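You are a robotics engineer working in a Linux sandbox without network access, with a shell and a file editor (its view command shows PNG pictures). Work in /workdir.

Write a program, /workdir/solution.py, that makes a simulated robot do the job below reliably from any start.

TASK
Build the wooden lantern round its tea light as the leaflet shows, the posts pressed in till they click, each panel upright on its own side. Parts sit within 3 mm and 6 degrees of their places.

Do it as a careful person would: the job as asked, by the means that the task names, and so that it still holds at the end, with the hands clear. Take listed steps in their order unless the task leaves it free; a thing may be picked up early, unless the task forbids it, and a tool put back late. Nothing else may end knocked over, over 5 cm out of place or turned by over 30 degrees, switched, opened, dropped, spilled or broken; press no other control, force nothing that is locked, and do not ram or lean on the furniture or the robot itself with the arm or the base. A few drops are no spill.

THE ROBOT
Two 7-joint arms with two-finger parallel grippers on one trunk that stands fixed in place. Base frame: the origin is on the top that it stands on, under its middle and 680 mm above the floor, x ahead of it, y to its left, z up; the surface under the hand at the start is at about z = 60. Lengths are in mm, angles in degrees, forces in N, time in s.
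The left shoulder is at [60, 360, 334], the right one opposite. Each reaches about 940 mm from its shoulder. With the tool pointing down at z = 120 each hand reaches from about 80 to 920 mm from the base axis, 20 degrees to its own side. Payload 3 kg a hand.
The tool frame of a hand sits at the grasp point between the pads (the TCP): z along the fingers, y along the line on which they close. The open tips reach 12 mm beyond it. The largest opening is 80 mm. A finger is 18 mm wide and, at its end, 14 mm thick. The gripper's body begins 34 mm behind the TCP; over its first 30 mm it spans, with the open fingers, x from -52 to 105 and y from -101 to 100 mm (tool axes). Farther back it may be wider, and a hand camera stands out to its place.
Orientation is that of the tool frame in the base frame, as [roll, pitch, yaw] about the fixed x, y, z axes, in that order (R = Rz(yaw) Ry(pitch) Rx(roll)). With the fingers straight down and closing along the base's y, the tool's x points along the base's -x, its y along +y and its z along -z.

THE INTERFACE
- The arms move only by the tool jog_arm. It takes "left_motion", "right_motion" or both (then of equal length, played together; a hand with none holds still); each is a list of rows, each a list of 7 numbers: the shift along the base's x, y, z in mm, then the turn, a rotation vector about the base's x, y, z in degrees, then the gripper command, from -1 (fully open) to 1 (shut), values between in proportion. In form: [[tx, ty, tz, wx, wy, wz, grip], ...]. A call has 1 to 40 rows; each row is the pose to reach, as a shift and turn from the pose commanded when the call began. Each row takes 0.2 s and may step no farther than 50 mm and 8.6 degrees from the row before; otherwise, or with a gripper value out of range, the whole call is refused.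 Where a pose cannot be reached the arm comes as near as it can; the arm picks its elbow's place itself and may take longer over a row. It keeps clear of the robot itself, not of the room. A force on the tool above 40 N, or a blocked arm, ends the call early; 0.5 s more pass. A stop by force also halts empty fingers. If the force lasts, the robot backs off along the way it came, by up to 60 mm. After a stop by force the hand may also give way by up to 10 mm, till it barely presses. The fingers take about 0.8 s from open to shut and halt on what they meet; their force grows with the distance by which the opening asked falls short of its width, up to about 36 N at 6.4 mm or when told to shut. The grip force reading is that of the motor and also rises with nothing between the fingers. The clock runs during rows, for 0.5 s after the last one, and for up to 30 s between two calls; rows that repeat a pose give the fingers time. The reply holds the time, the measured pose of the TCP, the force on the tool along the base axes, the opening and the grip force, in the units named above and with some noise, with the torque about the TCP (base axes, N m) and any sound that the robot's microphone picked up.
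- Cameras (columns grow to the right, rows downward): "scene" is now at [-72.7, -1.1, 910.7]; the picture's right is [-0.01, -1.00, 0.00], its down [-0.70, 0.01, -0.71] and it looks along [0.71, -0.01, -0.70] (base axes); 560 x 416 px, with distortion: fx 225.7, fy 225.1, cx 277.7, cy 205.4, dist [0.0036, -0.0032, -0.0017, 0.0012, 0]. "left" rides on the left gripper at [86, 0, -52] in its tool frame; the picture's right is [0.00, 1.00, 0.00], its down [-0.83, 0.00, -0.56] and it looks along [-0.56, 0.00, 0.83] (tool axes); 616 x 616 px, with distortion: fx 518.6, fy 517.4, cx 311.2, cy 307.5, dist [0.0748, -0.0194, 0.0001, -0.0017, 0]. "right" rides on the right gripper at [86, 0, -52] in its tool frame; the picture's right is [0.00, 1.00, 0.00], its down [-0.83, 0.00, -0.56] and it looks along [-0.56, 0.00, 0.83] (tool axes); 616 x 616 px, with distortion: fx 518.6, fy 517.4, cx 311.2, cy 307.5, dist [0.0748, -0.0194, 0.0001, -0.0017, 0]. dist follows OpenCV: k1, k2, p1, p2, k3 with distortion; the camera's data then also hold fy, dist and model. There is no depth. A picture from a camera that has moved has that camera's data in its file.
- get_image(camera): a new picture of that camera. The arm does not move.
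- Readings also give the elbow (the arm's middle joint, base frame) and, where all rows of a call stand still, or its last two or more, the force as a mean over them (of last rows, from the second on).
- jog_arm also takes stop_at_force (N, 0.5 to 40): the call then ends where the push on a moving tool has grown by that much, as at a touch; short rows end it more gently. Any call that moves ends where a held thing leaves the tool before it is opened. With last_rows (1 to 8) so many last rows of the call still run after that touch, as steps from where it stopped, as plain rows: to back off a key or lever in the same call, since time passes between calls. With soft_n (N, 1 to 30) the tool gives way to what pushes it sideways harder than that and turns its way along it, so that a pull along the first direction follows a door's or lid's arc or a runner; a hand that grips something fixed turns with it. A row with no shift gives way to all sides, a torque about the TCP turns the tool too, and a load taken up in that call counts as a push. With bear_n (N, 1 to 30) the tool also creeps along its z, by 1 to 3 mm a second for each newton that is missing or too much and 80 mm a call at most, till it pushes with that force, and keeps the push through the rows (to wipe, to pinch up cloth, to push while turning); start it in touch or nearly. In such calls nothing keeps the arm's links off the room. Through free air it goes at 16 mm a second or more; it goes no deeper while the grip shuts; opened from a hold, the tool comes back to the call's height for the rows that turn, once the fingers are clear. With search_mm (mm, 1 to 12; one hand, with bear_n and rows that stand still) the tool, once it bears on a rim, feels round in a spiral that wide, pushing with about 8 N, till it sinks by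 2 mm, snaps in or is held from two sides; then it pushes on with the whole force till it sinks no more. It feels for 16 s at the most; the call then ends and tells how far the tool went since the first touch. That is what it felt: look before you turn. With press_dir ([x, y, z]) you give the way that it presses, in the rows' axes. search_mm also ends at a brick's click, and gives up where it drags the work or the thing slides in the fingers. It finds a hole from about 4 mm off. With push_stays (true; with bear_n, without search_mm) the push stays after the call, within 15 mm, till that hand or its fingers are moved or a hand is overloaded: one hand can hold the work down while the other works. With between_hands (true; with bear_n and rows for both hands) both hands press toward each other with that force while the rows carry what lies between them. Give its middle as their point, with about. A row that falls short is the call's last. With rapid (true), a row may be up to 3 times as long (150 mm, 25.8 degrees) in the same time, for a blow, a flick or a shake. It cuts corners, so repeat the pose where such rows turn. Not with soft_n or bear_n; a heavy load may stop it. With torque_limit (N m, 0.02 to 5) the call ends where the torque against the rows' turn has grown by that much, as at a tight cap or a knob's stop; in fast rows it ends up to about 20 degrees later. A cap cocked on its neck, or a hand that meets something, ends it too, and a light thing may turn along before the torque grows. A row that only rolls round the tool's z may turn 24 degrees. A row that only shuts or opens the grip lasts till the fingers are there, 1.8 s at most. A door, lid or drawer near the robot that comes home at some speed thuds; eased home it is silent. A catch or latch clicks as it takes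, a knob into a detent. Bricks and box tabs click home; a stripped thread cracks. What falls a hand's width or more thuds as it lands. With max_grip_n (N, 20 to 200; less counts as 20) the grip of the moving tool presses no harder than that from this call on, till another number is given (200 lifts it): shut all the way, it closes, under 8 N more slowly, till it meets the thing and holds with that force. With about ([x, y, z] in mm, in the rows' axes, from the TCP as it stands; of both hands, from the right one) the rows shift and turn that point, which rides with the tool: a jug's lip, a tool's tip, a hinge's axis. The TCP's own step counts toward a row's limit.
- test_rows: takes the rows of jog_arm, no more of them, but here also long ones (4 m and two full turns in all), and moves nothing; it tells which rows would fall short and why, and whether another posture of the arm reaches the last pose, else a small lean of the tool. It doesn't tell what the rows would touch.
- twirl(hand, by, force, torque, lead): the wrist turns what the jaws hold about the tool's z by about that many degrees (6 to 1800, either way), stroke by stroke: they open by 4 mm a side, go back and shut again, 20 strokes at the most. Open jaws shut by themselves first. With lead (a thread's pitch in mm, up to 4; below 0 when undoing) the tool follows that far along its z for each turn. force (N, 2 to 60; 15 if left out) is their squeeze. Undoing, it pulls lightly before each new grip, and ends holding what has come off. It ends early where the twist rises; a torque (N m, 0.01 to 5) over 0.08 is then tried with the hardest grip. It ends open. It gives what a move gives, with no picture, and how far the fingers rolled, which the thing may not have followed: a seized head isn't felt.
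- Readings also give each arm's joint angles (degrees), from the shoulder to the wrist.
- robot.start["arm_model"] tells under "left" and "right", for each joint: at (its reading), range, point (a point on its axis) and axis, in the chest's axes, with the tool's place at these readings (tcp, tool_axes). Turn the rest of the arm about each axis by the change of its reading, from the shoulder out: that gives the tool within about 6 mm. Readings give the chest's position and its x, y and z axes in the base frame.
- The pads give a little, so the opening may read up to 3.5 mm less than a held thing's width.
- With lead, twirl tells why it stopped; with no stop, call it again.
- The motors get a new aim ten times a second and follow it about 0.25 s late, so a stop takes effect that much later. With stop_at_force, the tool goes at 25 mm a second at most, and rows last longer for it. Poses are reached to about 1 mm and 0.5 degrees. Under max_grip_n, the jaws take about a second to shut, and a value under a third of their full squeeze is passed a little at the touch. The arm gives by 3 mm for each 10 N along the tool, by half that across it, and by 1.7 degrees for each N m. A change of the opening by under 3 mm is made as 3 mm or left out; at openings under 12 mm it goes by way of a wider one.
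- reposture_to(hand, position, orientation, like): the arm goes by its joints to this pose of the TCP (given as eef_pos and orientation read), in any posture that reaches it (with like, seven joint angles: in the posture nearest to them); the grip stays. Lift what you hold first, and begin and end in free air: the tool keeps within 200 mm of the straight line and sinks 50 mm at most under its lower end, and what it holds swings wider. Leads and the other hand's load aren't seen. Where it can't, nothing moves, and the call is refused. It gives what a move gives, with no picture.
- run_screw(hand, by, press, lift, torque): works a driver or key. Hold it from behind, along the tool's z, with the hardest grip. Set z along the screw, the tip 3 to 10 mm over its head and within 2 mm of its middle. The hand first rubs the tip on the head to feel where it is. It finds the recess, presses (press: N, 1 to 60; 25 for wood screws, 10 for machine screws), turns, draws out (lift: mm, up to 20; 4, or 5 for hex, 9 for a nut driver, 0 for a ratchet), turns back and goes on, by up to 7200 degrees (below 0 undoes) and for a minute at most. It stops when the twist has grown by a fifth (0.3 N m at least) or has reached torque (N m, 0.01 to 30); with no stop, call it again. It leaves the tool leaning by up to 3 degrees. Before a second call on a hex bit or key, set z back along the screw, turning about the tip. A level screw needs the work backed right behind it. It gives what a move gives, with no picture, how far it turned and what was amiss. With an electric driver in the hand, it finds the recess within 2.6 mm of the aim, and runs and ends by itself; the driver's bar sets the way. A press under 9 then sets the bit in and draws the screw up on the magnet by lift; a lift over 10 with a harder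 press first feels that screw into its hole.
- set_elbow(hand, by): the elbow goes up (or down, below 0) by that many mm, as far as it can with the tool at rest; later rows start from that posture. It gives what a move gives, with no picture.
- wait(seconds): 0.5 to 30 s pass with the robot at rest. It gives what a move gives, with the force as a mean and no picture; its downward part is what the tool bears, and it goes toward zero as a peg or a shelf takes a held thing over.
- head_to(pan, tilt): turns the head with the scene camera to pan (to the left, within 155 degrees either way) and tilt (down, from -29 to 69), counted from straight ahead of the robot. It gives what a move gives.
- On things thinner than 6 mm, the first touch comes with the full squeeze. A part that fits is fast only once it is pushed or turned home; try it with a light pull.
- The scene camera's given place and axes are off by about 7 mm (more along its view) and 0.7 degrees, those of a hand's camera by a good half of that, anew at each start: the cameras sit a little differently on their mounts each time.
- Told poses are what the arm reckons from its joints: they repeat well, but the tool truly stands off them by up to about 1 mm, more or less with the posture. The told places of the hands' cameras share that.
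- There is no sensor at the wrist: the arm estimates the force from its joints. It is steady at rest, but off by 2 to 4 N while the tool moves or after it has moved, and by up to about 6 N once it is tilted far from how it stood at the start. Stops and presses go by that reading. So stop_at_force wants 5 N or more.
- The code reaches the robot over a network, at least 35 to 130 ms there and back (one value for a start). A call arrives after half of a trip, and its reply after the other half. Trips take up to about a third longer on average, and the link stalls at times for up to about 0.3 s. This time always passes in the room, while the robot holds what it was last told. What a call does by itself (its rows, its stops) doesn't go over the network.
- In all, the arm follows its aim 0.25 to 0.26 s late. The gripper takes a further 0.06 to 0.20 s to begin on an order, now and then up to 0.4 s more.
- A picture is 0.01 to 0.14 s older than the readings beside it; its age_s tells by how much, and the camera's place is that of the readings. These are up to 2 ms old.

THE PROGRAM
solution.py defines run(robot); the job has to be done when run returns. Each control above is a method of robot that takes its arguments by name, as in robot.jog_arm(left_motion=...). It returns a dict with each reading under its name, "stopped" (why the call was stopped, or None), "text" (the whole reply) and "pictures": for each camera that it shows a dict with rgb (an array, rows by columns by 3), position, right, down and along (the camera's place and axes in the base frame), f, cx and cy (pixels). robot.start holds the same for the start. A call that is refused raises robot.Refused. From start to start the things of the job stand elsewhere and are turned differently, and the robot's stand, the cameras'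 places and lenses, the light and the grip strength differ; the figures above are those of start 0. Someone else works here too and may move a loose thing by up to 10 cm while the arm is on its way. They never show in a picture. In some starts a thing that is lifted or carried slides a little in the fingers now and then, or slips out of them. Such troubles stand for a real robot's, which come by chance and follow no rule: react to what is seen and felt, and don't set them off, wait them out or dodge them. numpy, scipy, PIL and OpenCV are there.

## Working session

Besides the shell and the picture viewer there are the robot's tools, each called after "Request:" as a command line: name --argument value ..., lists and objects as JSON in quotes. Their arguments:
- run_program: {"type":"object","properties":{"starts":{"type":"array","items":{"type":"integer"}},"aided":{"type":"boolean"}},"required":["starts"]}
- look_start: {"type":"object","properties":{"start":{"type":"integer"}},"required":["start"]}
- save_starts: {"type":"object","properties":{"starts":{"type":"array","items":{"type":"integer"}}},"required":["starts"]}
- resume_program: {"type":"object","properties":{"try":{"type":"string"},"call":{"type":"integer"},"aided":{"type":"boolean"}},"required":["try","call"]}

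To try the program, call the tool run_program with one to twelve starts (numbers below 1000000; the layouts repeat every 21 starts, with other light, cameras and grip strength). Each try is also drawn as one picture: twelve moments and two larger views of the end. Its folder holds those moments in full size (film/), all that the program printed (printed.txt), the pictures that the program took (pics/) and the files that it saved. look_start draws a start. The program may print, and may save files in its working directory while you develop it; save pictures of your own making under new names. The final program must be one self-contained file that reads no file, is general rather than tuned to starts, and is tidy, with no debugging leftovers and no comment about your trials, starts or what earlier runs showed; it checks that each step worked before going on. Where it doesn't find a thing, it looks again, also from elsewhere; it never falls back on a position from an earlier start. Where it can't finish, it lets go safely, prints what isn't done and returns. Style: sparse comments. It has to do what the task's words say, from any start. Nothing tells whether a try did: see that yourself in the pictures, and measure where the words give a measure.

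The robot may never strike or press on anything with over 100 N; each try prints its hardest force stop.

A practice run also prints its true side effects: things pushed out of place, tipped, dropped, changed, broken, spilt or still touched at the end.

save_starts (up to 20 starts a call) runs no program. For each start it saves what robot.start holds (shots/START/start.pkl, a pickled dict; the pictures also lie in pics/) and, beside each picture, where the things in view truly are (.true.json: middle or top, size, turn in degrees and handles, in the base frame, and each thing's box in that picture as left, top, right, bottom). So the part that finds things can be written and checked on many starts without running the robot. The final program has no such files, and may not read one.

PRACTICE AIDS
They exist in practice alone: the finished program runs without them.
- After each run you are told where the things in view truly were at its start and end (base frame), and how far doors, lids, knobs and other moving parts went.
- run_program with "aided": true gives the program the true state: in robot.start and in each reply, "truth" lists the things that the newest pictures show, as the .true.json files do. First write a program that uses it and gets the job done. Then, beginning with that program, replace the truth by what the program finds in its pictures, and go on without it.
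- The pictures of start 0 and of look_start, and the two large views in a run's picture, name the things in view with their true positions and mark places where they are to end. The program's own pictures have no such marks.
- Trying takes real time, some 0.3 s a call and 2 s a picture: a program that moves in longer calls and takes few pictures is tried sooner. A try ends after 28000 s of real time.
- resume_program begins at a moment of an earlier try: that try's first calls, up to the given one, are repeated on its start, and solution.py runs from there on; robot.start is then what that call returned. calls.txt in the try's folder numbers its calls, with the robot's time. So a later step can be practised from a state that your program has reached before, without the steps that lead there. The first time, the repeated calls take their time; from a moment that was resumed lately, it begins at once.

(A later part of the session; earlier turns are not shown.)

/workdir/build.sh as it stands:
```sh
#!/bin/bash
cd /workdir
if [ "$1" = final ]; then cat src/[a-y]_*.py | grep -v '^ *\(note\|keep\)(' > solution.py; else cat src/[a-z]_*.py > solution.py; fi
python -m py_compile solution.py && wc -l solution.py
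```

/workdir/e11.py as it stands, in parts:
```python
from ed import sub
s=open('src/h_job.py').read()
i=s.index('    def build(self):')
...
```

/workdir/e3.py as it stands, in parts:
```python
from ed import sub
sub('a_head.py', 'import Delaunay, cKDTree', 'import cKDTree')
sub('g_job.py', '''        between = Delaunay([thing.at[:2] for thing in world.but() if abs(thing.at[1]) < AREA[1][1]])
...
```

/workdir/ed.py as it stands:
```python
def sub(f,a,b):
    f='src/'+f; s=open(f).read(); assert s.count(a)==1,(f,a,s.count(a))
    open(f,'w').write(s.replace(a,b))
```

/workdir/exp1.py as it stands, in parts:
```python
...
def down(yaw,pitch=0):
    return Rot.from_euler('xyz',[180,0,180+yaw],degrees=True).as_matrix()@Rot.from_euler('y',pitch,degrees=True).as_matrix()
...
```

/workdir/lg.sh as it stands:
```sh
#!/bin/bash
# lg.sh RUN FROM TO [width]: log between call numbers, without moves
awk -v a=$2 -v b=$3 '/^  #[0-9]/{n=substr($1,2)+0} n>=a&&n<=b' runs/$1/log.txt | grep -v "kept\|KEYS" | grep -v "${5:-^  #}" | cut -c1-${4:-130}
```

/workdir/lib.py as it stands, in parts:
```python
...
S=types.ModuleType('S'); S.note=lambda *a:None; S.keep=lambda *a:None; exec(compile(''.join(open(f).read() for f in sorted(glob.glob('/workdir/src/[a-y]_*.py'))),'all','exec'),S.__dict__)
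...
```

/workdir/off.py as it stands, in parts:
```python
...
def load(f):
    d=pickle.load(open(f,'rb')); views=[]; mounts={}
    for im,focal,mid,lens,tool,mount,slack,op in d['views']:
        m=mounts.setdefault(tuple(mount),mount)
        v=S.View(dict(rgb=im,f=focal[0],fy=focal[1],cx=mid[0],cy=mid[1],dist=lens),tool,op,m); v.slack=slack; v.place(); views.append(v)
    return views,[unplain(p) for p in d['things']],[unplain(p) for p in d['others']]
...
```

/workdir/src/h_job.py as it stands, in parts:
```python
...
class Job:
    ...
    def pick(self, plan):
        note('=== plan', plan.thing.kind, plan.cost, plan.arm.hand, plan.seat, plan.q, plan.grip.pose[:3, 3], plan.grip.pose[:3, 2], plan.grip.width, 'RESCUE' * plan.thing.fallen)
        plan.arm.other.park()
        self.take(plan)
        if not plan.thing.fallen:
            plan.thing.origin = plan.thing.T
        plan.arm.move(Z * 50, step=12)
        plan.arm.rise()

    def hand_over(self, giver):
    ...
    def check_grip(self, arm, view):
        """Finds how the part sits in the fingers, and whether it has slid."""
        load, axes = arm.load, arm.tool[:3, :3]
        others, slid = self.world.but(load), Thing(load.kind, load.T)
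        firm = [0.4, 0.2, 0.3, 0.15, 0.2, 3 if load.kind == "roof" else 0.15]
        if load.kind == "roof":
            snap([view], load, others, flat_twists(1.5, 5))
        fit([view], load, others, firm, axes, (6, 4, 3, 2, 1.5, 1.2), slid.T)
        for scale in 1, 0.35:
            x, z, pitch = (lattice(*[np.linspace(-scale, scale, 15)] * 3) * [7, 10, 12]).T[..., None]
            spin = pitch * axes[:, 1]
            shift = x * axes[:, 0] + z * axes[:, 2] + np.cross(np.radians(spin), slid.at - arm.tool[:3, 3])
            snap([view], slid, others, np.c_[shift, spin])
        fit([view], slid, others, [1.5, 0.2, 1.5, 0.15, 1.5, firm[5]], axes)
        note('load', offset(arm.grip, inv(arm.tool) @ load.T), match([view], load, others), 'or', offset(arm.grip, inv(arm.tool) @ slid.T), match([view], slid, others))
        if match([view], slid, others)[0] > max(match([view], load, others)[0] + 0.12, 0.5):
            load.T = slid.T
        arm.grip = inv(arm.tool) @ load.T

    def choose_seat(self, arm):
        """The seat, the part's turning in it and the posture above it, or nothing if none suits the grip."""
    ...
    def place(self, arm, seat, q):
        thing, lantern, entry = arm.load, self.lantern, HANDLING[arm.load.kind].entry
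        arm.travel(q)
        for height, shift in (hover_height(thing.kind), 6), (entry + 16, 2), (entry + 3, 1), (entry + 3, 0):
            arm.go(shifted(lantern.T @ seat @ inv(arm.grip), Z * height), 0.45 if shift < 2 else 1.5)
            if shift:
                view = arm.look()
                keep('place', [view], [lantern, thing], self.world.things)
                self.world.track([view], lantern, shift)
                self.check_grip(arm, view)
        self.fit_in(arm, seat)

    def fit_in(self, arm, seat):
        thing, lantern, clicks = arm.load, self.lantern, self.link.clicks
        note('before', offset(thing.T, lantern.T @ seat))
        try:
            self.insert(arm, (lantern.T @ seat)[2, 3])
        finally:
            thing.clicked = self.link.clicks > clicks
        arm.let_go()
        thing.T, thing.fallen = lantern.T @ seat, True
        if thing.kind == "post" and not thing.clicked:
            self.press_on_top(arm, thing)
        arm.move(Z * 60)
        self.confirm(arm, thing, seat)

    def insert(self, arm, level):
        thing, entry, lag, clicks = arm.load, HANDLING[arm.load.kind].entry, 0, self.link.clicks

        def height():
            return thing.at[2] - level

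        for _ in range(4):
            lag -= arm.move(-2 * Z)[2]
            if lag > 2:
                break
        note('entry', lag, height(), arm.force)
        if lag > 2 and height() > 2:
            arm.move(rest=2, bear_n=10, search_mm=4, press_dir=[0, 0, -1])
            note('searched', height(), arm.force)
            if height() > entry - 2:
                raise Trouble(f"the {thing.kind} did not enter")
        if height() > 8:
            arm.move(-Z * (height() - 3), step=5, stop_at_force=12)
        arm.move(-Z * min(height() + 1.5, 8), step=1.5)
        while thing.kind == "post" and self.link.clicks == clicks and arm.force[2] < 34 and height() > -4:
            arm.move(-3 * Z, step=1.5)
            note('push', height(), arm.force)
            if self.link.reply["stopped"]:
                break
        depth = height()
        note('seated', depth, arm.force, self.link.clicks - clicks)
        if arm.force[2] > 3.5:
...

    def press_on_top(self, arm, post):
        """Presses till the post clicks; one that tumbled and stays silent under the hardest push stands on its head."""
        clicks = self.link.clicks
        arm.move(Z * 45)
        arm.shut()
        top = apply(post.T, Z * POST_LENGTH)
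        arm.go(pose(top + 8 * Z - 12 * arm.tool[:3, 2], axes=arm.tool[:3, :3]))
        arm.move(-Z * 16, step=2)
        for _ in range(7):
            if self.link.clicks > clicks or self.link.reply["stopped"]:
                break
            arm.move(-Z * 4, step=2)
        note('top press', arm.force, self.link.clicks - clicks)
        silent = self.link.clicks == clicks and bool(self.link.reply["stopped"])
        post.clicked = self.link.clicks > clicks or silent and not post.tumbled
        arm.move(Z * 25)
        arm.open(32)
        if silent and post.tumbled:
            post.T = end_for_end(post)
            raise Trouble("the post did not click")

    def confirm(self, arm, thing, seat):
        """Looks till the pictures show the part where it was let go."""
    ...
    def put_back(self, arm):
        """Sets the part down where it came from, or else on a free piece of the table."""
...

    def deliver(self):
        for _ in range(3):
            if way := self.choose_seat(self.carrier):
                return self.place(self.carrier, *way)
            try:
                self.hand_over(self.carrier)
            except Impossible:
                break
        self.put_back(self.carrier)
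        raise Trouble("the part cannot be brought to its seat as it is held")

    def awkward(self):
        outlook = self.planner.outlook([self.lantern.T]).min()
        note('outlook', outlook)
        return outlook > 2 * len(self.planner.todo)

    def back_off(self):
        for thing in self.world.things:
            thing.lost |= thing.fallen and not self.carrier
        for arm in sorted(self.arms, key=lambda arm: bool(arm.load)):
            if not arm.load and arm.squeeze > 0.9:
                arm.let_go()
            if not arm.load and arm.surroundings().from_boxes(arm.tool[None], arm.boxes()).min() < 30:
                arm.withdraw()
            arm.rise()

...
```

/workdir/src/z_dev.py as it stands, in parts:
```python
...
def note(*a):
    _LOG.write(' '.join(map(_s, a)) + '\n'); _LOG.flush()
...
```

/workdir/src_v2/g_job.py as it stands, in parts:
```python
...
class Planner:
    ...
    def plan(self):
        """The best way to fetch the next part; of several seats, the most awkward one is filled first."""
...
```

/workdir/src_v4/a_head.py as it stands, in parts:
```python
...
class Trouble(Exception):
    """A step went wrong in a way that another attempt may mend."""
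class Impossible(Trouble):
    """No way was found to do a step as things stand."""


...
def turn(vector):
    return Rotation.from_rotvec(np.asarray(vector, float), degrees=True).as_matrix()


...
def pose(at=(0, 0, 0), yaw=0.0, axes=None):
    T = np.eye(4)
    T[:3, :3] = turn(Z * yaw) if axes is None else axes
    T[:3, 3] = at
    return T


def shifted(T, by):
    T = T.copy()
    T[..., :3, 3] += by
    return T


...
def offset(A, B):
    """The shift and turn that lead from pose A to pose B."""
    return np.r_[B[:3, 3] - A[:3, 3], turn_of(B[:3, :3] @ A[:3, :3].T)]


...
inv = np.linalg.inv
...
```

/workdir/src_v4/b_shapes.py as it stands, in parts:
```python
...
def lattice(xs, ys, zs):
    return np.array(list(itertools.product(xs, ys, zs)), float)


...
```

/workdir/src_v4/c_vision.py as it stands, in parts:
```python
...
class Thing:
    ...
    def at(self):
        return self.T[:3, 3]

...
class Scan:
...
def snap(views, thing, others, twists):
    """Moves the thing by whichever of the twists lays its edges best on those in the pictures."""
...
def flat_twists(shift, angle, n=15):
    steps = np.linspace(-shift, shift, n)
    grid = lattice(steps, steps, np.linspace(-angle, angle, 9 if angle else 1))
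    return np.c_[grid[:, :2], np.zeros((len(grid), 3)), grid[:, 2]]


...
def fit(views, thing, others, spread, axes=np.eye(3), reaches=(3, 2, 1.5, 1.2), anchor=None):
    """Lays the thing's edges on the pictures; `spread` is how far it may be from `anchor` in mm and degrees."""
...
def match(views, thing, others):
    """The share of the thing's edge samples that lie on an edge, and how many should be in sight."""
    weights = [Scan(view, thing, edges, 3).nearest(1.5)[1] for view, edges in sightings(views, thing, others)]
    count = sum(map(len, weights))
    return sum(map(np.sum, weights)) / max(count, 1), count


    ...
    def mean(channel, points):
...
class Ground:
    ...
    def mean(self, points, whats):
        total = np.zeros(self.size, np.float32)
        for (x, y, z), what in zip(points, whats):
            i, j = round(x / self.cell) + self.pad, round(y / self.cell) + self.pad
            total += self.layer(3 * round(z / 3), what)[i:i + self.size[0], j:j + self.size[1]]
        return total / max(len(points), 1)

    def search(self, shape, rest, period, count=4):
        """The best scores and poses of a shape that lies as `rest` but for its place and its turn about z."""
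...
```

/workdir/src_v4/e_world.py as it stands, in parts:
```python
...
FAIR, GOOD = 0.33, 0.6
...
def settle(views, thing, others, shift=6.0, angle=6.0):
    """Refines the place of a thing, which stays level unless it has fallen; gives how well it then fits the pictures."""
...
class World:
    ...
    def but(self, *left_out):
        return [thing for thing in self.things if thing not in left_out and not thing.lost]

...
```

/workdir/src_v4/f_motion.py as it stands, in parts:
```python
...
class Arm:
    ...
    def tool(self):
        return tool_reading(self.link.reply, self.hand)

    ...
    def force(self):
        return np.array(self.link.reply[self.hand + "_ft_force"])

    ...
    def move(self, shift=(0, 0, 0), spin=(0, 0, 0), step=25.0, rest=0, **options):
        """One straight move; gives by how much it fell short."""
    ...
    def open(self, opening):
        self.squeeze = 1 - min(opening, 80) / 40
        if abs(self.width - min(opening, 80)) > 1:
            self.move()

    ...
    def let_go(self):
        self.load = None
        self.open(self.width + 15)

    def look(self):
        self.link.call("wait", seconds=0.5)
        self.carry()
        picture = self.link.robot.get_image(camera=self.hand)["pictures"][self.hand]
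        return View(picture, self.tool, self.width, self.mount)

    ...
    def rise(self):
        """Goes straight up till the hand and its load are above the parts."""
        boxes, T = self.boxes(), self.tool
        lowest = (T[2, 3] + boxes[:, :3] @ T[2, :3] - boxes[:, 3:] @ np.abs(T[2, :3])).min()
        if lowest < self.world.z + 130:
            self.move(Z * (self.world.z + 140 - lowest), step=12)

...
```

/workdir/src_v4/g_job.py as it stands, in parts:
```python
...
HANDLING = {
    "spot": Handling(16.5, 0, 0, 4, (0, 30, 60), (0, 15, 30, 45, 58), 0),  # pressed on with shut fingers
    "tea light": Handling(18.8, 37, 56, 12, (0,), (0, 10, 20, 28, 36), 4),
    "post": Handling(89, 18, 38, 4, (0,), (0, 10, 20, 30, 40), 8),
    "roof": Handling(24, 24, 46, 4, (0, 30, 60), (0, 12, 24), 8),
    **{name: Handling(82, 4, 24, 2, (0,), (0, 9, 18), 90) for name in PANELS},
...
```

View /workdir/v/a.png

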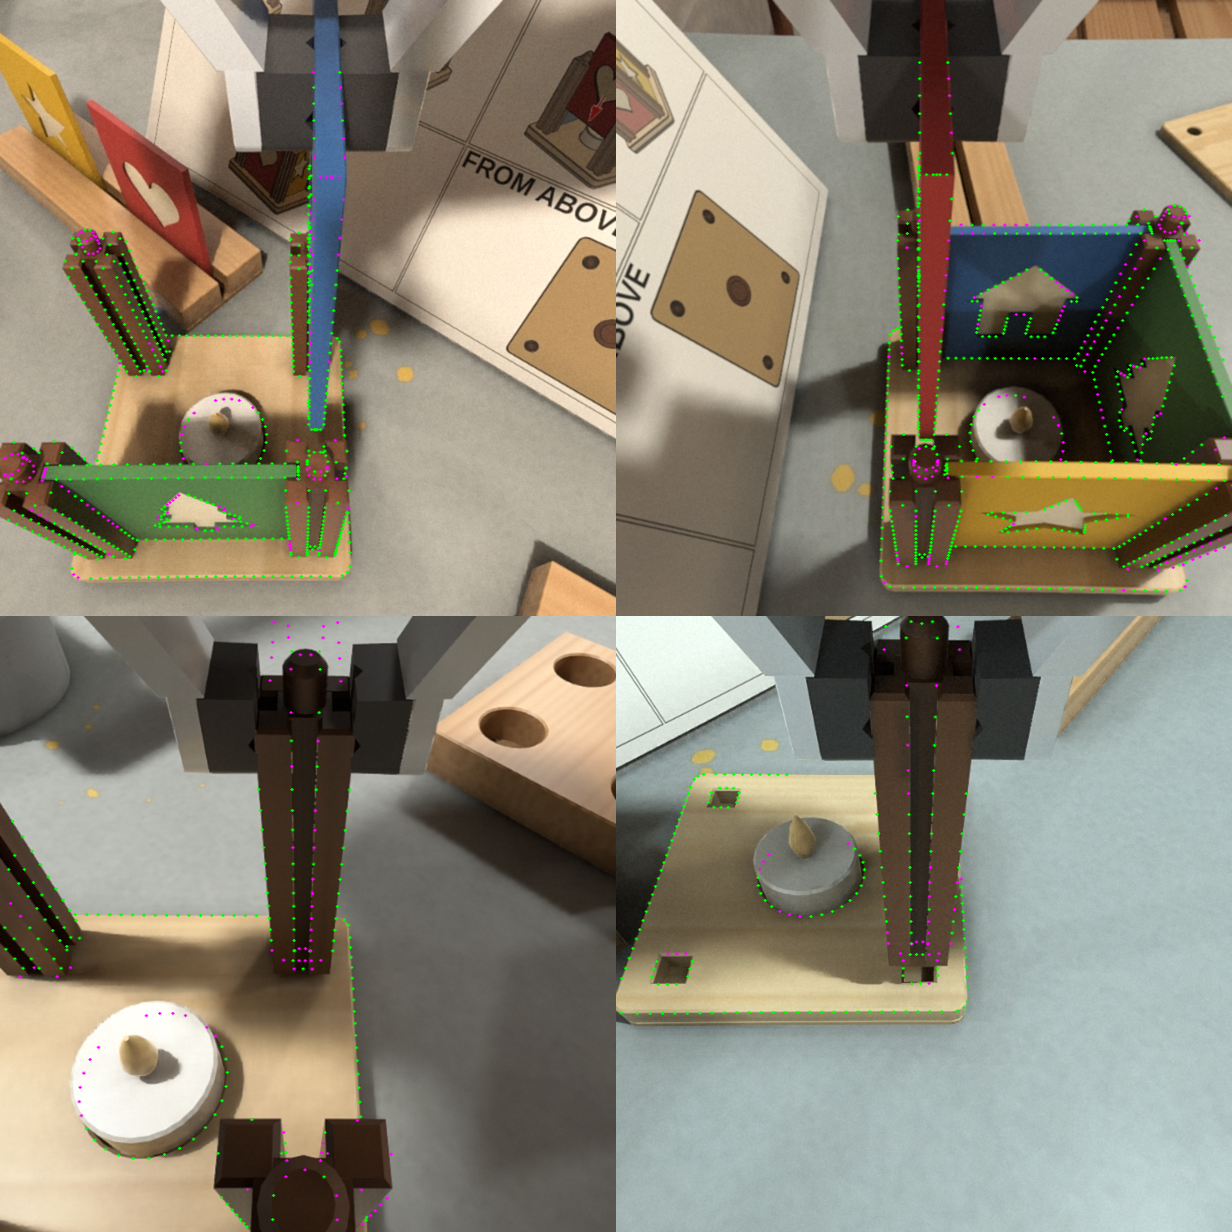

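```bash
cd /workdir; cat > t21.py <<'EOF'
import glob,re,collections,numpy as np
C=collections.defaultdict(collections.Counter); E=collections.defaultdict(list); N=collections.defaultdict(list)
for d in sorted(glob.glob('runs/01[5-9]_*')+glob.glob('runs/02*_*')):
    try: L=open(d+'/log.txt').read().split('\n')
    except: continue
    kind=None;ws=[];inj=False;hand=None
    def flush(tag):
        global ws
        if len(ws)>3:
            dev=np.array([w for _,w in ws])-ws[0][1]; k=np.argmax(np.abs(dev))
            if not inj: C[kind if kind in('tea','post','roof') else 'panel'][round(float(dev[k]),1)]+=1
            if abs(dev[k])>0.25 and not inj: print(d[5:],kind,ws[k][0],ws[0][1],np.round(dev,1).tolist(),tag)
        ws=[]
    for l in L:
        if l.startswith('=== plan'): kind=l.split()[2]; inj=False; ws=[]; on=True; hand=re.search('left|right',l)[0][0]; resc='RESCUE' in l
        elif l.startswith('=== '): on=False; ws=[]
        if l.startswith('INJ'): inj=True
        m=re.match(r'  #(\d+) \S+ (jog|rep) (.) .* w ([\d.]+) ([\d.]+)',l)
        if m and kind and on and m[3]==hand and float(m[5])>12 and float(m[4])>2: ws.append((m[1],float(m[4])))
        if l.startswith('before') and on: flush('r'*resc); on=False
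        if l.startswith('entry') and not inj:
            _,lag,h=l.split()[:3]
            (E if float(lag)>2 else N)[kind if kind in('tea','post','roof') else 'panel'].append(float(h))
for k in C: print(k,sorted(C[k].items()))
for k in E: print(k,np.sort(E[k]).round(1).tolist(),len(N[k]))
EOF
python t21.py
```

```text
018_start14 roof 722 23.8 [0.0, 0.0, 0.0, 0.0, 0.0, 0.0, 0.0, -0.3] r
019_start108 post 236 18.2 [0.0, 0.0, 0.0, 0.0, -0.3, -0.3, -0.3, -0.3] 
019_start110 roof 441 23.8 [0.0, -0.3, -0.3, -0.3, -0.3, -0.3, -0.3, -0.3, -0.3, -0.3, -0.3, -0.3] 
020_start113 post 227 18.2 [0.0, 0.0, -0.3, -0.3, -0.3, -0.3, -0.3, -0.3, -0.3, -0.3, -0.3] 
020_start113 post 271 18.2 [0.0, -0.3, -0.3, -0.3, -0.3, -0.3, -0.3, -0.3, -0.3, -0.3, -0.3] 
020_start116 post 187 18.2 [0.0, 0.0, -0.3, -0.3, -0.3, -0.3, -0.3, -0.3, -0.3, -0.3, -0.3] 
021_start119 roof 445 23.7 [0.0, -0.2, -0.2, -0.3, -0.3, -0.3, -0.3, -0.3, -0.3, -0.3, -0.3, -0.3] 
021_start121 post 174 18.3 [0.0, 0.0, -0.3, -0.3, -0.3, -0.3, -0.3, -0.3, -0.3, -0.3, -0.3] 
021_start122 post 128 18.2 [0.0, -0.3, -0.3, -0.3, -0.3, -0.3, -0.3, -0.3, -0.3, -0.3, -0.3] 
022_start28 post 270 18.0 [0.0, 0.0, 0.0, 0.0, 0.0, -0.4, -0.6, -0.6, -0.6] 
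tea [(-0.2, 1), (0.0, 41)]
post [(-0.6, 1), (-0.3, 6), (-0.2, 1), (-0.1, 1), (0.0, 165)]
panel [(0.0, 158)]
roof [(-0.3, 3), (0.0, 36)]
post [2.3, 5.3, 5.4, 5.4, 5.5, 5.5, 5.5, 5.5, 5.6, 5.6, 5.6, 5.6, 5.6, 5.6, 5.7, 5.7, 5.7, 5.7, 5.7, 5.7, 5.8, 5.8, 5.8, 5.8, 5.9, 5.9, 5.9, 6.0, 6.0, 6.0, 6.1, 6.2, 6.2, 6.2, 6.2, 6.3, 6.3, 6.4, 6.5, 6.5, 6.6, 6.6, 6.7, 6.8, 6.9, 7.0, 8.1, 10.0] 131
panel [87.0, 88.4, 88.5, 89.0, 89.2, 89.2, 89.2, 89.4, 89.4, 89.5, 89.6] 154
tea [1.5, 2.4, 6.0] 41
roof [5.2, 5.9, 6.1, 6.4, 6.7, 7.0, 7.2, 7.3, 7.4, 7.8, 8.0, 9.4, 9.6] 38
```

```bash
cd /workdir; cat > t22.py <<'EOF'
from off import *
from multiprocessing import Pool
import random
Z=S.Z
def trial(view,load,others,tool):
    axes=tool[:3,:3]; slid=S.Thing(load.kind,load.T)
    firm = [0.4, 0.2, 0.3, 0.15, 0.2, 3 if load.kind == "roof" else 0.15]
    if load.kind == "roof": S.snap([view], load, others, S.flat_twists(1.5, 5))
    S.fit([view], load, others, firm, axes, (6, 4, 3, 2, 1.5, 1.2), slid.T)
    for scale in 1, 0.35:
        x, z, pitch = (S.lattice(*[np.linspace(-scale, scale, 15)] * 3) * [7, 14, 12]).T[..., None]
        spin = pitch * axes[:, 1]
        shift = x * axes[:, 0] + z * axes[:, 2] + np.cross(np.radians(spin), slid.at - tool[:3, 3])
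        S.snap([view], slid, others, np.c_[shift, spin])
    S.fit([view], slid, others, [1.5, 0.2, 1.5, 0.15, 1.5, firm[5]], axes)
    return load,slid
def one(f):
    views,things,others=load(f); v=views[0]; t=things[1]; others=[things[0]]+[o for o in others]
    rng=np.random.default_rng(abs(hash(f))%1000); out=[]; tool=v.tool; ax=tool[:3,:3]
    for k in range(4):
        z,p=[(0,0),(rng.uniform(3,13),0),(0,rng.uniform(2,8)*rng.choice([-1,1])),(rng.uniform(0,10),rng.uniform(-8,8))][k]
        if t.kind in('tea light','roof'): z*=0.5
        spin=p*ax[:,1]; R=S.turn(spin); T=S.pose(tool[:3,3]+R@(t.at-tool[:3,3])-z*ax[:,2],axes=R@t.T[:3,:3])
        a,b=trial(v,S.Thing(t.kind,T),others,tool)
        ea,eb=[S.offset(S.inv(tool)@t.T,S.inv(tool)@x.T)[[0,2,4]] for x in (a,b)]
        out.append((f,t.kind,k,*S.match([v],a,others),*S.match([v],b,others),*ea,*eb))
    return out
if __name__=='__main__':
    fs=[f for f in sorted(glob.glob('runs/019*/k*_place.pkl')+glob.glob('runs/02[01]*/k*_place.pkl')) if 'start108' not in f]
    with Pool(2) as p: R=sum(p.map(one,fs,4),[])
    pickle.dump(R,open('v/t22.pkl','wb')); print(len(R))
EOF
export OMP_NUM_THREADS=1; time python t22.py
cat > t22b.py <<'EOF'
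import pickle,numpy as np
np.set_printoptions(precision=2,suppress=True,linewidth=200)
R=pickle.load(open('v/t22.pkl','rb'))
for kind in ('post','panel','tea light','roof'):
    A=np.array([r[2:] for r in R if (r[1] if r[1] in('post','tea light','roof') else 'panel')==kind])
    k,sa,na,sb,nb=A[:,:5].T; ea,eb=A[:,5:8],A[:,8:11]
    bad=lambda e:(np.abs(e)>[1.5,2.5,2.5]).any(1)
    print(kind,len(A)//4,'slid est. wrong by case',[round(bad(eb)[k==j].mean(),2) for j in range(4)])
    for name,acc in [('+.12',sb>np.maximum(sa+.12,.5)),('+.06',sb>np.maximum(sa+.06,.5)),('0',sb>np.maximum(sa,.5))]+[(f'hits{r}',(sb*nb>r*sa*na)&(sb>.5)) for r in (1.05,1.1,1.2)]+[(f'either{r}',((sb*nb>r*sa*na)|(sb>sa+.12))&(sb>.5)) for r in (1.1,1.2)]:
        e=np.where(acc[:,None],eb,ea)
        print('   ',name,[round(bad(e)[k==j].mean(),3) for j in range(4)],'x only',[round((np.abs(e[:,0])>3)[k==j].mean(),3) for j in range(4)])
EOF
python t22b.py | sed 's/np.float64//g;s/[()]//g'
```

```text
2396
post 239 slid est. wrong by case [0.09, 0.29, 0.15, 0.27]
    +.12 [0.0, 0.82, 0.209, 0.452] x only [0.0, 0.021, 0.138, 0.188]
    +.06 [0.0, 0.548, 0.151, 0.351] x only [0.0, 0.025, 0.075, 0.138]
    0 [0.004, 0.339, 0.151, 0.28] x only [0.0, 0.042, 0.075, 0.1]
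    hits1.05 [0.008, 0.293, 0.151, 0.268] x only [0.0, 0.05, 0.075, 0.096]
    hits1.1 [0.0, 0.301, 0.163, 0.268] x only [0.0, 0.042, 0.088, 0.1]
    hits1.2 [0.0, 0.418, 0.218, 0.314] x only [0.0, 0.038, 0.142, 0.113]
    either1.1 [0.0, 0.301, 0.159, 0.268] x only [0.0, 0.042, 0.079, 0.1]
    either1.2 [0.0, 0.414, 0.205, 0.301] x only [0.0, 0.038, 0.13, 0.113]
panel 240 slid est. wrong by case [0.25, 0.52, 0.43, 0.5]
    +.12 [0.0, 0.642, 0.512, 0.554] x only [0.0, 0.054, 0.404, 0.346]
    +.06 [0.025, 0.546, 0.433, 0.512] x only [0.0, 0.112, 0.3, 0.296]
    0 [0.058, 0.525, 0.429, 0.488] x only [0.004, 0.192, 0.292, 0.288]
    hits1.05 [0.038, 0.529, 0.438, 0.5] x only [0.0, 0.154, 0.3, 0.292]
    hits1.1 [0.017, 0.55, 0.458, 0.512] x only [0.0, 0.121, 0.325, 0.296]
    hits1.2 [0.004, 0.654, 0.554, 0.575] x only [0.0, 0.079, 0.462, 0.362]
    either1.1 [0.017, 0.55, 0.458, 0.508] x only [0.0, 0.125, 0.321, 0.292]
    either1.2 [0.004, 0.608, 0.5, 0.55] x only [0.0, 0.092, 0.392, 0.333]
tea light 60 slid est. wrong by case [0.23, 0.37, 0.25, 0.2]
    +.12 [0.0, 0.267, 0.25, 0.183] x only [0.0, 0.067, 0.033, 0.033]
    +.06 [0.033, 0.267, 0.233, 0.183] x only [0.0, 0.067, 0.033, 0.033]
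    0 [0.033, 0.267, 0.233, 0.183] x only [0.0, 0.067, 0.05, 0.033]
    hits1.05 [0.033, 0.267, 0.233, 0.183] x only [0.0, 0.067, 0.05, 0.033]
    hits1.1 [0.033, 0.267, 0.233, 0.183] x only [0.0, 0.067, 0.05, 0.033]
    hits1.2 [0.0, 0.267, 0.267, 0.183] x only [0.0, 0.067, 0.05, 0.033]
    either1.1 [0.033, 0.267, 0.233, 0.183] x only [0.0, 0.067, 0.05, 0.033]
    either1.2 [0.0, 0.267, 0.25, 0.183] x only [0.0, 0.067, 0.05, 0.033]
roof 60 slid est. wrong by case [0.07, 0.17, 0.08, 0.1]
    +.12 [0.0, 0.267, 0.15, 0.183] x only [0.0, 0.017, 0.017, 0.05]
    +.06 [0.0, 0.233, 0.117, 0.15] x only [0.0, 0.017, 0.017, 0.05]
    0 [0.0, 0.217, 0.1, 0.117] x only [0.0, 0.017, 0.017, 0.05]
    hits1.05 [0.0, 0.2, 0.1, 0.117] x only [0.0, 0.017, 0.017, 0.05]
    hits1.1 [0.0, 0.2, 0.1, 0.117] x only [0.0, 0.017, 0.017, 0.05]
    hits1.2 [0.0, 0.217, 0.117, 0.133] x only [0.0, 0.017, 0.017, 0.05]
    either1.1 [0.0, 0.2, 0.1, 0.117] x only [0.0, 0.017, 0.017, 0.05]
    either1.2 [0.0, 0.217, 0.117, 0.133] x only [0.0, 0.017, 0.017, 0.05]
real	1m9.597s
user	2m13.208s
sys	0m3.040s
```

```bash
cd /workdir; cat > e12.py <<'EOF'
from ed import sub
sub('a_head.py','''    """No way was found to do a step as things stand."""''','''    """A step cannot be done with the part held as it is."""''')
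sub('h_job.py','''        plan.arm.move(Z * 50, step=12)
        plan.arm.rise()
''','''        if plan.thing.fallen:
            self.draw_clear(plan.arm)
        plan.arm.move(Z * 50, step=12)
        plan.arm.rise()

    def draw_clear(self, arm):
        """Lifts a part off the lantern; if the lantern comes along, sets it down again and rocks the part loose."""
        thing, lantern = arm.load, self.lantern
        if cdist(thing.cloud, lantern.cloud).min() > 20:
            return
        for rock in (0,) if thing.kind == "post" else (6, -12, 18, -24, 0):
            arm.move(Z * 24, step=4)
            views, others = [arm.look()], self.world.but(lantern)
            resting, raised = (Thing(lantern.kind, shifted(lantern.T, Z * z), lantern.shape) for z in (0, 20))
            raised.fallen = True
            stays, follows = settle(views, resting, others), settle(views, raised, others)
            note('draw clear', stays, follows, offset(lantern.T, raised.T))
            if follows < max(stays + 0.1, FAIR) or raised.at[2] < self.world.z + 8:
                return
            arm.move(-Z * 24, step=4, stop_at_force=6)
            arm.move(spin=rock * arm.tool[:3, 1], about=(thing.at - arm.tool[:3, 3]).tolist(), stop_at_force=10)
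        arm.let_go()
        thing.lost = thing.fallen = True
        raise Trouble(f"the {thing.kind} is stuck in the lantern")
''')
sub('h_job.py','''        if not plan.thing.fallen:
            plan.thing.origin = plan.thing.T
        if plan.thing.fallen:
            self.draw_clear(plan.arm)
''','''        if plan.thing.fallen:
            self.draw_clear(plan.arm)
        else:
            plan.thing.origin = plan.thing.T
''')
sub('h_job.py',"* [7, 10, 12])","* [7, 14, 12])")
sub('h_job.py','''        if match([view], slid, others)[0] > max(match([view], load, others)[0] + 0.12, 0.5):
            load.T = slid.T
''','''        (share, count), (slid_share, slid_count) = match([view], load, others), match([view], slid, others)
        more_edges = load.kind == "post" and slid_share * slid_count > 1.1 * share * count
        if slid_share > 0.5 and (slid_share > share + 0.12 or more_edges):
            load.T = slid.T
''')
sub('h_job.py','''0.45 if shift < 2 else 1.5)
''','''0.45 if shift < 2 else 1.5)
            if arm.width < arm.hold - 0.5 and not self.planner.setbacks:
                raise Impossible(f"the {thing.kind} has slid in the fingers")
''')
s=open('src/h_job.py').read()
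i=s.index('    def fit_in(');j=s.index('    def press_on_top')
s=s[:i]+'''    def fit_in(self, arm, seat):
        thing, lantern, clicks = arm.load, self.lantern, self.link.clicks
        note('before', offset(thing.T, lantern.T @ seat))
        try:
            home = self.insert(arm, (lantern.T @ seat)[2, 3])
        finally:
            thing.clicked = self.link.clicks > clicks
        note('seated', home, thing.at[2] - (lantern.T @ seat)[2, 3], arm.force, thing.clicked)
        if arm.force[2] > 3.5:
            arm.move(Z * (arm.force[2] - 1) / 2.5)
        if not home and not thing.clicked:
            raise Impossible(f"the {thing.kind} did not go into its seat")
        arm.let_go()
        thing.T, thing.fallen = lantern.T @ seat, True
        if thing.kind == "post" and not thing.clicked:
            self.press_on_top(arm, thing)
        arm.move(Z * 60)
        self.confirm(arm, thing, seat)

    def insert(self, arm, seat_level):
        """Feels the part into its seat and pushes it down, up to a click; gives whether it got down."""
        thing, entry, lag, clicks = arm.load, HANDLING[arm.load.kind].entry, 0, self.link.clicks

        def height():
            return thing.at[2] - seat_level

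        def silent():
            return self.link.clicks == clicks

        for _ in range(4):
            lag -= arm.move(-2 * Z)[2]
            if lag > 2:
                break
        note('entry', lag, height(), arm.force)
        if lag > 2 and height() > 2 and silent():
            arm.move(rest=2, bear_n=10, search_mm=4, press_dir=[0, 0, -1])
            note('searched', height(), arm.force)
            if height() > entry - 2:
                return False
        if height() > 8 and silent():
            arm.move(-Z * (height() - 3), step=5, stop_at_force=12)
            if height() > 25:
                return False
        if silent():
            arm.move(-Z * min(height() + 1.5, 8), step=1.5)
        while thing.kind == "post" and silent() and arm.force[2] < 34 and height() > -4 and not self.link.reply["stopped"]:
            arm.move(-3 * Z, step=1.5)
            note('push', height(), arm.force)
        return height() < (4 if thing.kind == "post" else 2)

'''+s[j:]
i=s.index('    def deliver(');j=s.index('    def awkward')
s=s[:i]+'''    def deliver(self):
        try:
            for _ in range(3):
                if way := self.choose_seat(self.carrier):
                    return self.place(self.carrier, *way)
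                self.hand_over(self.carrier)
            raise Impossible("the part cannot be brought to its seat")
        except Impossible:
            self.back_off()
            self.put_back(self.carrier)
            raise

'''+s[j:]
open('src/h_job.py','w').write(s)
sub('h_job.py','''            if not arm.load and arm.squeeze > 0.9:
                arm.let_go()
''','''            if arm.load:
                self.draw_clear(arm)
            elif arm.squeeze > 0.9:
                arm.let_go()
''')
EOF
python e12.py; ./build.sh; grep -n "^ *2[5-7][0-9]\b\|^ *4[23][0-9]\b" runs/022_start28/calls.txt | head -3;  head -3 runs/022_start28/calls.txt | cut -c1-200; grep -h "^seated" runs/02[01]*/log.txt | awk '{print $2}' | sort -n | sed -n '1p;$p'
```

```text
2222 solution.py
250:250 402.4 s wait
251:251 402.6 s get_image
252:252 405.5 s jog_arm
1 2.6 s jog_arm
2 5.3 s reposture_to
3 7.1 s reposture_to
-1.14
1.00
```

Request:
run_program --starts '[28,38,41]' --aided true

```text
start 28: the program ran to its end; ended at 1294 s after 809 calls; force stops 0; side effects: none; picture: runs/023_start28/film.png
truly, at the start (base frame, mm): lantern base middle [242.0, -59.0, 6.0], turned 45.0 degrees; battery tea light middle [461.0, -47.0, 18.0], turned -107.0 degrees; fir panel middle [431.0, -227.0, 49.0], turned -111.0 degrees; house panel middle [394.0, -324.0, 49.0], turned -111.0 degrees; star panel middle [395.0, 168.0, 49.0], turned -67.0 degrees; heart panel middle [436.0, 73.0, 49.0], turned -67.0 degrees; lantern roof middle [250.0, -256.0, 17.0], turned -43.0 degrees; corner post middle [230.0, 201.0, 58.0], turned -91.0 degrees; corner post middle [290.0, 201.0, 58.0], turned -91.0 degrees; corner post middle [229.0, 141.0, 58.0], turned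 -91.0 degrees; corner post middle [289.0, 141.0, 58.0], turned -91.0 degrees; panel holder middle [412.0, -276.0, 11.0], turned -111.0 degrees; leaflet middle [614.0, -60.0, 133.0], turned -90.0 degrees; panel holder middle [416.0, 121.0, 11.0], turned -67.0 degrees; letter t type middle [355.0, 360.0, 12.0], turned -97.0 degrees; brass heart middle [367.0, 420.0, 12.0], turned -86.0 degrees
truly, at the end (base frame, mm): lantern base middle [334.0, 19.0, 6.0], turned 44.0 degrees; fir panel middle [305.0, 49.0, 57.0], turned -135.0 degrees; house panel middle [304.0, -10.0, 57.0], turned -46.0 degrees; lantern roof middle [334.0, 18.0, 119.0], turned 134.0 degrees; corner post middle [335.0, 78.0, 57.0], turned -46.0 degrees; corner post middle [334.0, -41.0, 57.0], turned -46.0 degrees; corner post middle [275.0, 19.0, 57.0], turned -45.0 degrees; corner post middle [394.0, 18.0, 57.0], turned 134.0 degrees; leaflet middle [544.0, 600.0, 133.0], turned -90.0 degrees
Setback: the post did not go into its seat.
Setback: the post did not go into its seat.
Setback: the fir slipped out of the fingers.
Setback: the house slipped out of the fingers.
Setback: the roof has slid in the fingers.
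The lantern is built.

start 38: the program ran to its end; ended at 1078 s after 751 calls; force stops 0; side effects: none; picture: runs/023_start38/film.png
truly, at the start (base frame, mm): lantern base middle [856.0, 55.0, 66.0], turned 142.0 degrees; battery tea light middle [644.0, 31.0, 78.0], turned 56.0 degrees; fir panel middle [631.0, 144.0, 109.0], turned 86.0 degrees; house panel middle [638.0, 248.0, 109.0], turned 86.0 degrees; star panel middle [632.0, -233.0, 109.0], turned 91.0 degrees; heart panel middle [630.0, -129.0, 109.0], turned 91.0 degrees; lantern roof middle [835.0, 289.0, 77.0], turned -99.0 degrees; corner post middle [787.0, -173.0, 118.0], turned 106.0 degrees; corner post middle [730.0, -191.0, 118.0], turned 106.0 degrees; corner post middle [770.0, -116.0, 118.0], turned 106.0 degrees; corner post middle [713.0, -133.0, 118.0], turned 106.0 degrees; panel holder middle [634.0, 196.0, 71.0], turned 86.0 degrees; leaflet middle [469.0, 12.0, 193.0], turned 93.0 degrees; panel holder middle [631.0, -181.0, 71.0], turned 91.0 degrees; post holder middle [750.0, -153.0, 71.0], turned 106.0 degrees; letter t type middle [695.0, -410.0, 72.0], turned 83.0 degrees
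truly, at the end (base frame, mm): lantern base middle [710.0, -8.0, 66.0], turned 145.0 degrees; house panel middle [676.0, 16.0, 117.0], turned 55.0 degrees; heart panel middle [686.0, -43.0, 117.0], turned 145.0 degrees; lantern roof middle [710.0, -8.0, 179.0], turned -125.0 degrees; corner post middle [720.0, -67.0, 117.0], turned 145.0 degrees; corner post middle [651.0, -19.0, 117.0], turned 55.0 degrees; corner post middle [699.0, 50.0, 117.0], turned 144.0 degrees; corner post middle [768.0, 2.0, 117.0], turned 145.0 degrees; leaflet middle [506.0, -650.0, 193.0], turned 90.0 degrees
Setback: the tea light is not where it was.
Setback: the tea light slipped out of the fingers.
Setback: the post slipped out of the fingers.
Setback: the post slipped out of the fingers.
Setback: the fir did not go into its seat.
Setback: the star slipped out of the fingers.
Setback: the heart slipped out of the fingers.
The lantern is built.

start 41: the program ran to its end; ended at 1638 s after 1028 calls; force stops 1, the hardest at 40 N; side effects: none; picture: runs/023_start41/film.png
truly, at the start (base frame, mm): lantern base middle [851.0, -40.0, 66.0], turned 44.0 degrees; battery tea light middle [815.0, 112.0, 78.0], turned -16.0 degrees; fir panel middle [635.0, 216.0, 109.0], turned 101.0 degrees; house panel middle [615.0, 318.0, 109.0], turned 101.0 degrees; star panel middle [602.0, -190.0, 109.0], turned 89.0 degrees; heart panel middle [604.0, -86.0, 109.0], turned 89.0 degrees; lantern roof middle [831.0, 254.0, 77.0], turned 157.0 degrees; corner post middle [782.0, -239.0, 118.0], turned 86.0 degrees; corner post middle [722.0, -235.0, 118.0], turned 86.0 degrees; corner post middle [787.0, -179.0, 118.0], turned 86.0 degrees; corner post middle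 [727.0, -175.0, 118.0], turned 86.0 degrees; leaflet middle [506.0, -650.0, 193.0], turned 90.0 degrees; foiled travel journal middle [485.0, -940.0, 67.0], turned 94.0 degrees; leaflet middle [448.0, 30.0, 193.0], turned 93.0 degrees; panel holder middle [625.0, 267.0, 71.0], turned 101.0 degrees; letter a type middle [683.0, -590.0, 72.0], turned 99.0 degrees
truly, at the end (base frame, mm): lantern base middle [753.0, 134.0, 66.0], turned 47.0 degrees; fir panel middle [781.0, 164.0, 117.0], turned 138.0 degrees; house panel middle [722.0, 162.0, 117.0], turned 48.0 degrees; heart panel middle [724.0, 103.0, 117.0], turned -42.0 degrees; lantern roof middle [752.0, 134.0, 179.0], turned 137.0 degrees; corner post middle [755.0, 74.0, 117.0], turned 47.0 degrees; corner post middle [812.0, 136.0, 117.0], turned -42.0 degrees; corner post middle [693.0, 131.0, 117.0], turned 137.0 degrees; corner post middle [750.0, 193.0, 117.0], turned 47.0 degrees; leaflet middle [506.0, -650.0, 193.0], turned 90.0 degrees
Setback: the post did not go into its seat.
Setback: the post did not go into its seat.
Setback: the fir slipped out of the fingers.
Setback: the star slipped out of the fingers.
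Setback: the heart slipped out of the fingers.
Setback: the heart slipped out of the fingers.
Setback: the roof has slid in the fingers.
The lantern is built.
```

```bash
cd /workdir; python st.py 023; grep -h "draw clear" runs/023*/log.txt | cut -c1-90; grep -n "TROUBLE\|^INJ" runs/023_start41/log.txt | head -5
```

```text
start28 teL2 poL3 INJ s [#124 post did not go into its seat ] poL3r s poR3 poR3 INJ s [#277 post did not go into its seat ] poR3 s poR1 s fiL1 INJ [#410 SLIP jz115] hoL1 INJ [#461 SLIP rz224] SLIDE hoL21r HAND stR0 s heR1 roL1 INJ [#746 roof has slid in fingers ] roL1 cpu 150 | The lantern is built.
start38 teL8 [#45 tea light is not where it was ] teL7 INJ [#78 SLIP jz93] teL8r SLIDE poR2 INJ [#190 SLIP rz291] poL5r poR2 poR1 INJ [#319 SLIP jz256] poR1r s poR1 s fiL1 INJ s [#478 fir did not go into its seat ] fiL1 hoL0 s stR1 INJ [#584 SLIP jz195] stR1r heR0 INJ [#682 SLIP jz242] roL2 cpu 160 | The lantern is built.
start41 SLIDE teL2 poR1 INJ s [#166 post did not go into its seat ] poR1 poR1 INJ s [#265 post did not go into its seat ] poR1 poR0 poR1 fiL0 INJ [#449 SLIP jz238] hoL0 stR1 INJ [#542 SLIP jz246] heR0 INJ [#583 SLIP rz280] SLIDE SLIDE SLIDE SLIDE SLIDE heR23r [#853 SLIP jz182] heR24r HAND roL2 INJ [#974 roof has slid in fingers ] roL2 cpu 352 | The lantern is built.
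draw clear 0.84 0.43 [ 2.33  2.   14.47  0.65 -1.29 -0.14]
draw clear 0.88 0.40 [-5.73 -5.41 13.8  -0.97  4.14  2.47]
draw clear 0.28 0.42 [ 3.93  2.11  9.45  3.33 -2.15 -1.48]
draw clear 0.52 0.42 [-7.03 -5.86 21.68 -2.49  6.97 -0.1 ]
draw clear 0.50 0.44 [ 5.69 -2.06  9.07  0.7   0.69  0.43]
draw clear 0.87 0.32 [11.22 -4.38 19.16  2.02  1.88  2.16]
draw clear 0.80 0.23 [ 0.17 -1.39 12.86 -1.08 -1.68  1.39]
draw clear 0.62 0.43 [ 4.26 -0.84 13.67 -0.72 -0.11  0.18]
259:INJECTED post [723.33  27.82 127.91]
309:!!! TROUBLE the post did not go into its seat 
447:INJECTED post [664.22  88.3  128.16]
482:!!! TROUBLE the post did not go into its seat 
813:INJECTED fir [695.53  60.61 201.16]
```

```bash
cd /workdir; F="TRUE \(house\|star\|heart\|panel\|leaf\|brass\|lantern roof\|batt\|post h\)"; ./lg.sh 023_start41 150 168 140 "^XX" | grep -v "$F\|fir panel" | head -40; echo; ./lg.sh 023_start38 470 495 140 "^XX" | grep -v "$F\|corner" | head -60
```

```text
  #150 t259.8 jog r [-0.28  0.31 -0.38  0.01 -0.13  0.34  1.  ] -> [724.3  29.1 164. ] F [-0.1 -0.4  3. ] w 17.60 27.90  
      TRUE corner post 723 30 118 134 0
  #151 t260.6 jog r [-0.39  0.21 -0.08  0.01 -0.13  0.34  1.  ] -> [723.3  28.6 163.9] F [-0.2 -0.6  2.5] w 17.60 27.40  
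      TRUE corner post 722 29 118 135 0
  #152 t261.3 jog r [ 0.61  0.71  0.02  0.01  0.02 -0.16  1.  ] -> [724.1  29.8 164. ] F [-1.3 -0.9  4. ] w 17.60 28.30  
      TRUE corner post 723 30 118 135 0
before [  0.12  -0.14 -11.08   0.23  -0.2   -0.16]
  #153 t262.1 jog r [-0. -0. -2.  0.  0.  0.  1.] -> [724.1  29.8 163.9] F [-1.3 -0.7  5.2] w 17.60 28.10  
  #154 t262.8 jog r [-0. -0. -2.  0.  0.  0.  1.] -> [724.2  29.8 163.9] F [-2.  -0.9  8.1] w 17.60 28.40  
entry 3.90 10.98 [-2.  -0.9  8.1]
  #155 t279.6 jog r [0. 0. 0. 0. 0. 0. 1.] -> [724.7  30.1 161.4] F [-3.  -1.1  8.9] w 17.60 28.30  
    TEXT the right tool went since the first touch: [0.6, 0.4, -2.3]
      TRUE lantern base 664 29 66 46 0
      TRUE corner post 724 30 118 135 1
searched 8.48 [-3.  -1.1  8.9]
seated False 8.48 [-3.  -1.1  8.9] False
  #156 t280.3 jog r [0.   0.   3.16 0.   0.   0.   1.  ] -> [724.7  30.  161.5] F [-2.2 -0.3  4.9] w 17.60 28.40  
  #157 t282.1 jog r [ 0.  0. 24.  0.  0.  0.  1.] -> [724.3  29.4 184.3] F [-1.7  1.   1.7] w 17.60 28.30  
      TRUE lantern base 663 29 66 46 0
      TRUE corner post 723 30 141 135 1
draw clear 0.87 0.32 [11.22 -4.38 19.16  2.02  1.88  2.16]
  #160 t285.6 jog r [  0.     0.   102.95   0.     0.     0.     1.  ] -> [724.   29.3 286.4] F [-0.2 -0.6 -0.8] w 17.60 27.90  
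      TRUE corner post 723 30 243 135 1
  #161 t289.4 rep r [ 721.65 -234.28  319.07] -> [ 722.1 -234.4  319.6] F [ 0.7 -0.4 -0.2] w 17.60 28.10 1.10 
      TRUE corner post 723 -234 276 -5 1
  #162 t290.3 rep r [ 721.65 -234.28  279.07] -> [ 722.  -234.   279.2] F [ 0.4 -0.8  0.1] w 17.60 28.10 1.00 
      TRUE corner post 723 -234 236 -5 1
  #163 t295.1 jog r [  -0.35   -0.28 -101.13   -0.05    0.06   -0.2     1.  ] -> [ 721.8 -234.2  178.4] F [-0.4  0.3  0.5] w 17.60 28.20  
      TRUE corner post 723 -234 135 -5 1
  #164 t296.9 jog r [ -0.    -0.   -31.47   0.     0.     0.     1.  ] -> [ 720.9 -234.3  161.5] F [-0.2 -0.1  1.1] w 17.60 28.30  stopped i
    TEXT stopped in row 7 (right hand): the force on the tool changed by as much as was asked; the commanded pose now lies on the row's line
      TRUE corner post 722 -234 118 -5 1
  #165 t297.9 jog r [0.   0.   0.   0.   0.   0.   0.18] -> [ 720.9 -234.3  161.3] F [-0.2  0.   0.6] w 32.80 0.00  
      TRUE corner post 722 -234 118 -5 0
  #166 t299.5 jog r [ 0.    0.   48.82  0.    0.    0.    0.18] -> [ 721.3 -234.1  210.1] F [-2.3  0.7 -0.9] w 32.80 0.00  
!!! TROUBLE the post did not go into its seat 
  #167 t302.0 rep r [ 721.82 -275.02  367.42] -> [ 721.9 -275.   367.5] F [-1.8 -0.2 -0.9] w 32.80 0.10 2.40 

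  #470 t713.8 jog l [ 0.  0. 24.  0.  0.  0.  1.] -> [728.7  30.2 190.2] F [ 1.9  1.  -0.6] w 2.90 36.70  
      TRUE lantern base 710 -8 66 144 0
      TRUE fir panel 735 25 138 144 0
draw clear 0.50 0.44 [ 5.69 -2.06  9.07  0.7   0.69  0.43]
  #473 t717.3 jog l [ 0.    0.   91.53  0.    0.    0.    1.  ] -> [728.4  30.2 281.5] F [ 2.   0.5 -0.6] w 2.90 36.90  
      TRUE lantern base 710 -9 66 144 0
      TRUE fir panel 735 25 230 144 0
  #474 t719.6 rep l [631.25 143.87 270.96] -> [631.5 143.5 270.8] F [ 0.7  0.1 -0.9] w 2.90 36.60 2.80 
      TRUE fir panel 630 135 219 86 0
  #475 t724.2 jog l [ -0.25   0.37 -99.84   0.05  -0.04  -0.12   1.  ] -> [631.3 144.  171.5] F [0.1 1.5 1.1] w 2.90 36.50  
      TRUE fir panel 630 136 120 86 0
  #476 t725.9 jog l [ -0.    -0.   -30.07   0.     0.     0.     1.  ] -> [631.8 144.1 160.4] F [0.6 0.4 1. ] w 2.90 37.50  stopped in row 5
    TEXT stopped in row 5 (left hand): the force on the tool changed by as much as was asked; the commanded pose now lies on the row's line,
      TRUE fir panel 630 135 109 86 1
  #477 t726.8 jog l [0.   0.   0.   0.   0.   0.   0.55] -> [631.3 144.  160.4] F [ 0.3  0.8 -1.6] w 17.90 0.00  
      TRUE fir panel 630 136 109 86 0
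  #478 t728.4 jog l [ 0.    0.   50.46  0.    0.    0.    0.55] -> [630.4 144.1 210.6] F [-0.3  2.   0.1] w 17.90 0.10  
!!! TROUBLE the fir did not go into its seat 
  #479 t730.3 rep l [611.52 108.44 368.15] -> [611.9 108.7 368.2] F [-1.6  2.7  2.4] w 17.90 0.00 3.90 
  #482 t733.7 rep l [570.17 292.53 322.37] -> [570.2 292.8 322.1] F [ 3.6 -1.4 -0.6] w 17.90 0.00 11.50 
  #485 t739.4 rep l [610.71 -16.26 322.37] -> [610.4 -17.  322.7] F [ 0.5  3.2 -0.2] w 17.90 0.10 5.10 
  #488 t743.3 rep l [759.67 241.76 322.37] -> [759.7 240.9 322.6] F [ 0.7 -1.9 -0.9] w 17.90 0.00 1.20 
   review leaflet 0.67 90 [ 0.94 -1.29  0.18 -0.03 -0.06 -0.1 ]
   review post holder 0.16 79 [ 0.8  -0.79 -0.11  0.   -0.02  0.16]
   review panel holder 0.89 156 [ 0.46 -0.79  0.09  0.    0.    0.09]
   review panel holder 0.85 547 [ 0.16 -0.39  0.67  0.06 -0.01 -0.07]
   review lantern 0.61 1935 [ 7.14 -3.96 -0.44  0.07 -0.26 -0.94]
   review roof 0.92 349 [-0.05 -0.19  0.08 -0.01  0.01  0.03]
   review house 0.83 542 [ 0.2  -0.4   0.63  0.01 -0.05  0.17]
   review heart 0.85 163 [ 0.41 -0.99 -0.14  0.   -0.03  0.23]
   find fir 0.84 [630.38 135.58 108.15] [-0. -0.  1.] 85.89
=== plan fir 0.72 left 1 [ 21.5   15.29  -0.01 109.95   0.04  54.61 -72.65] [ 0.  0. 82.] [ 0.  0. -1.] 4 
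  #491 t749.0 jog l [0.  0.  0.  0.  0.  0.  0.4] -> [759.7 242.  322.5] F [ 1.2 -1.3  0. ] w 23.80 0.00  
  #492 t752.3 rep l [630.   135.55 255.65] -> [629.4 135.4 255.9] F [ 1.6  0.1 -0.1] w 23.80 0.20 0.40 
track fir 0.93 95 [-0.39 -0.07 -0.11 -0.03  0.02 -0.04] [630.1  135.51  63.53] 85.85
  #495 t756.3 jog l [  0.28   0.07 -50.17  -0.11   0.08  -0.05   0.4 ] -> [630.6 135.7 205.4] F [0.7 0.2 0.5] w 23.80 0.00  
track fir 0.88 95 [ 0.1  -0.17  0.23 -0.04  0.03 -0.02] [630.2  135.34  63.77] 85.83
```

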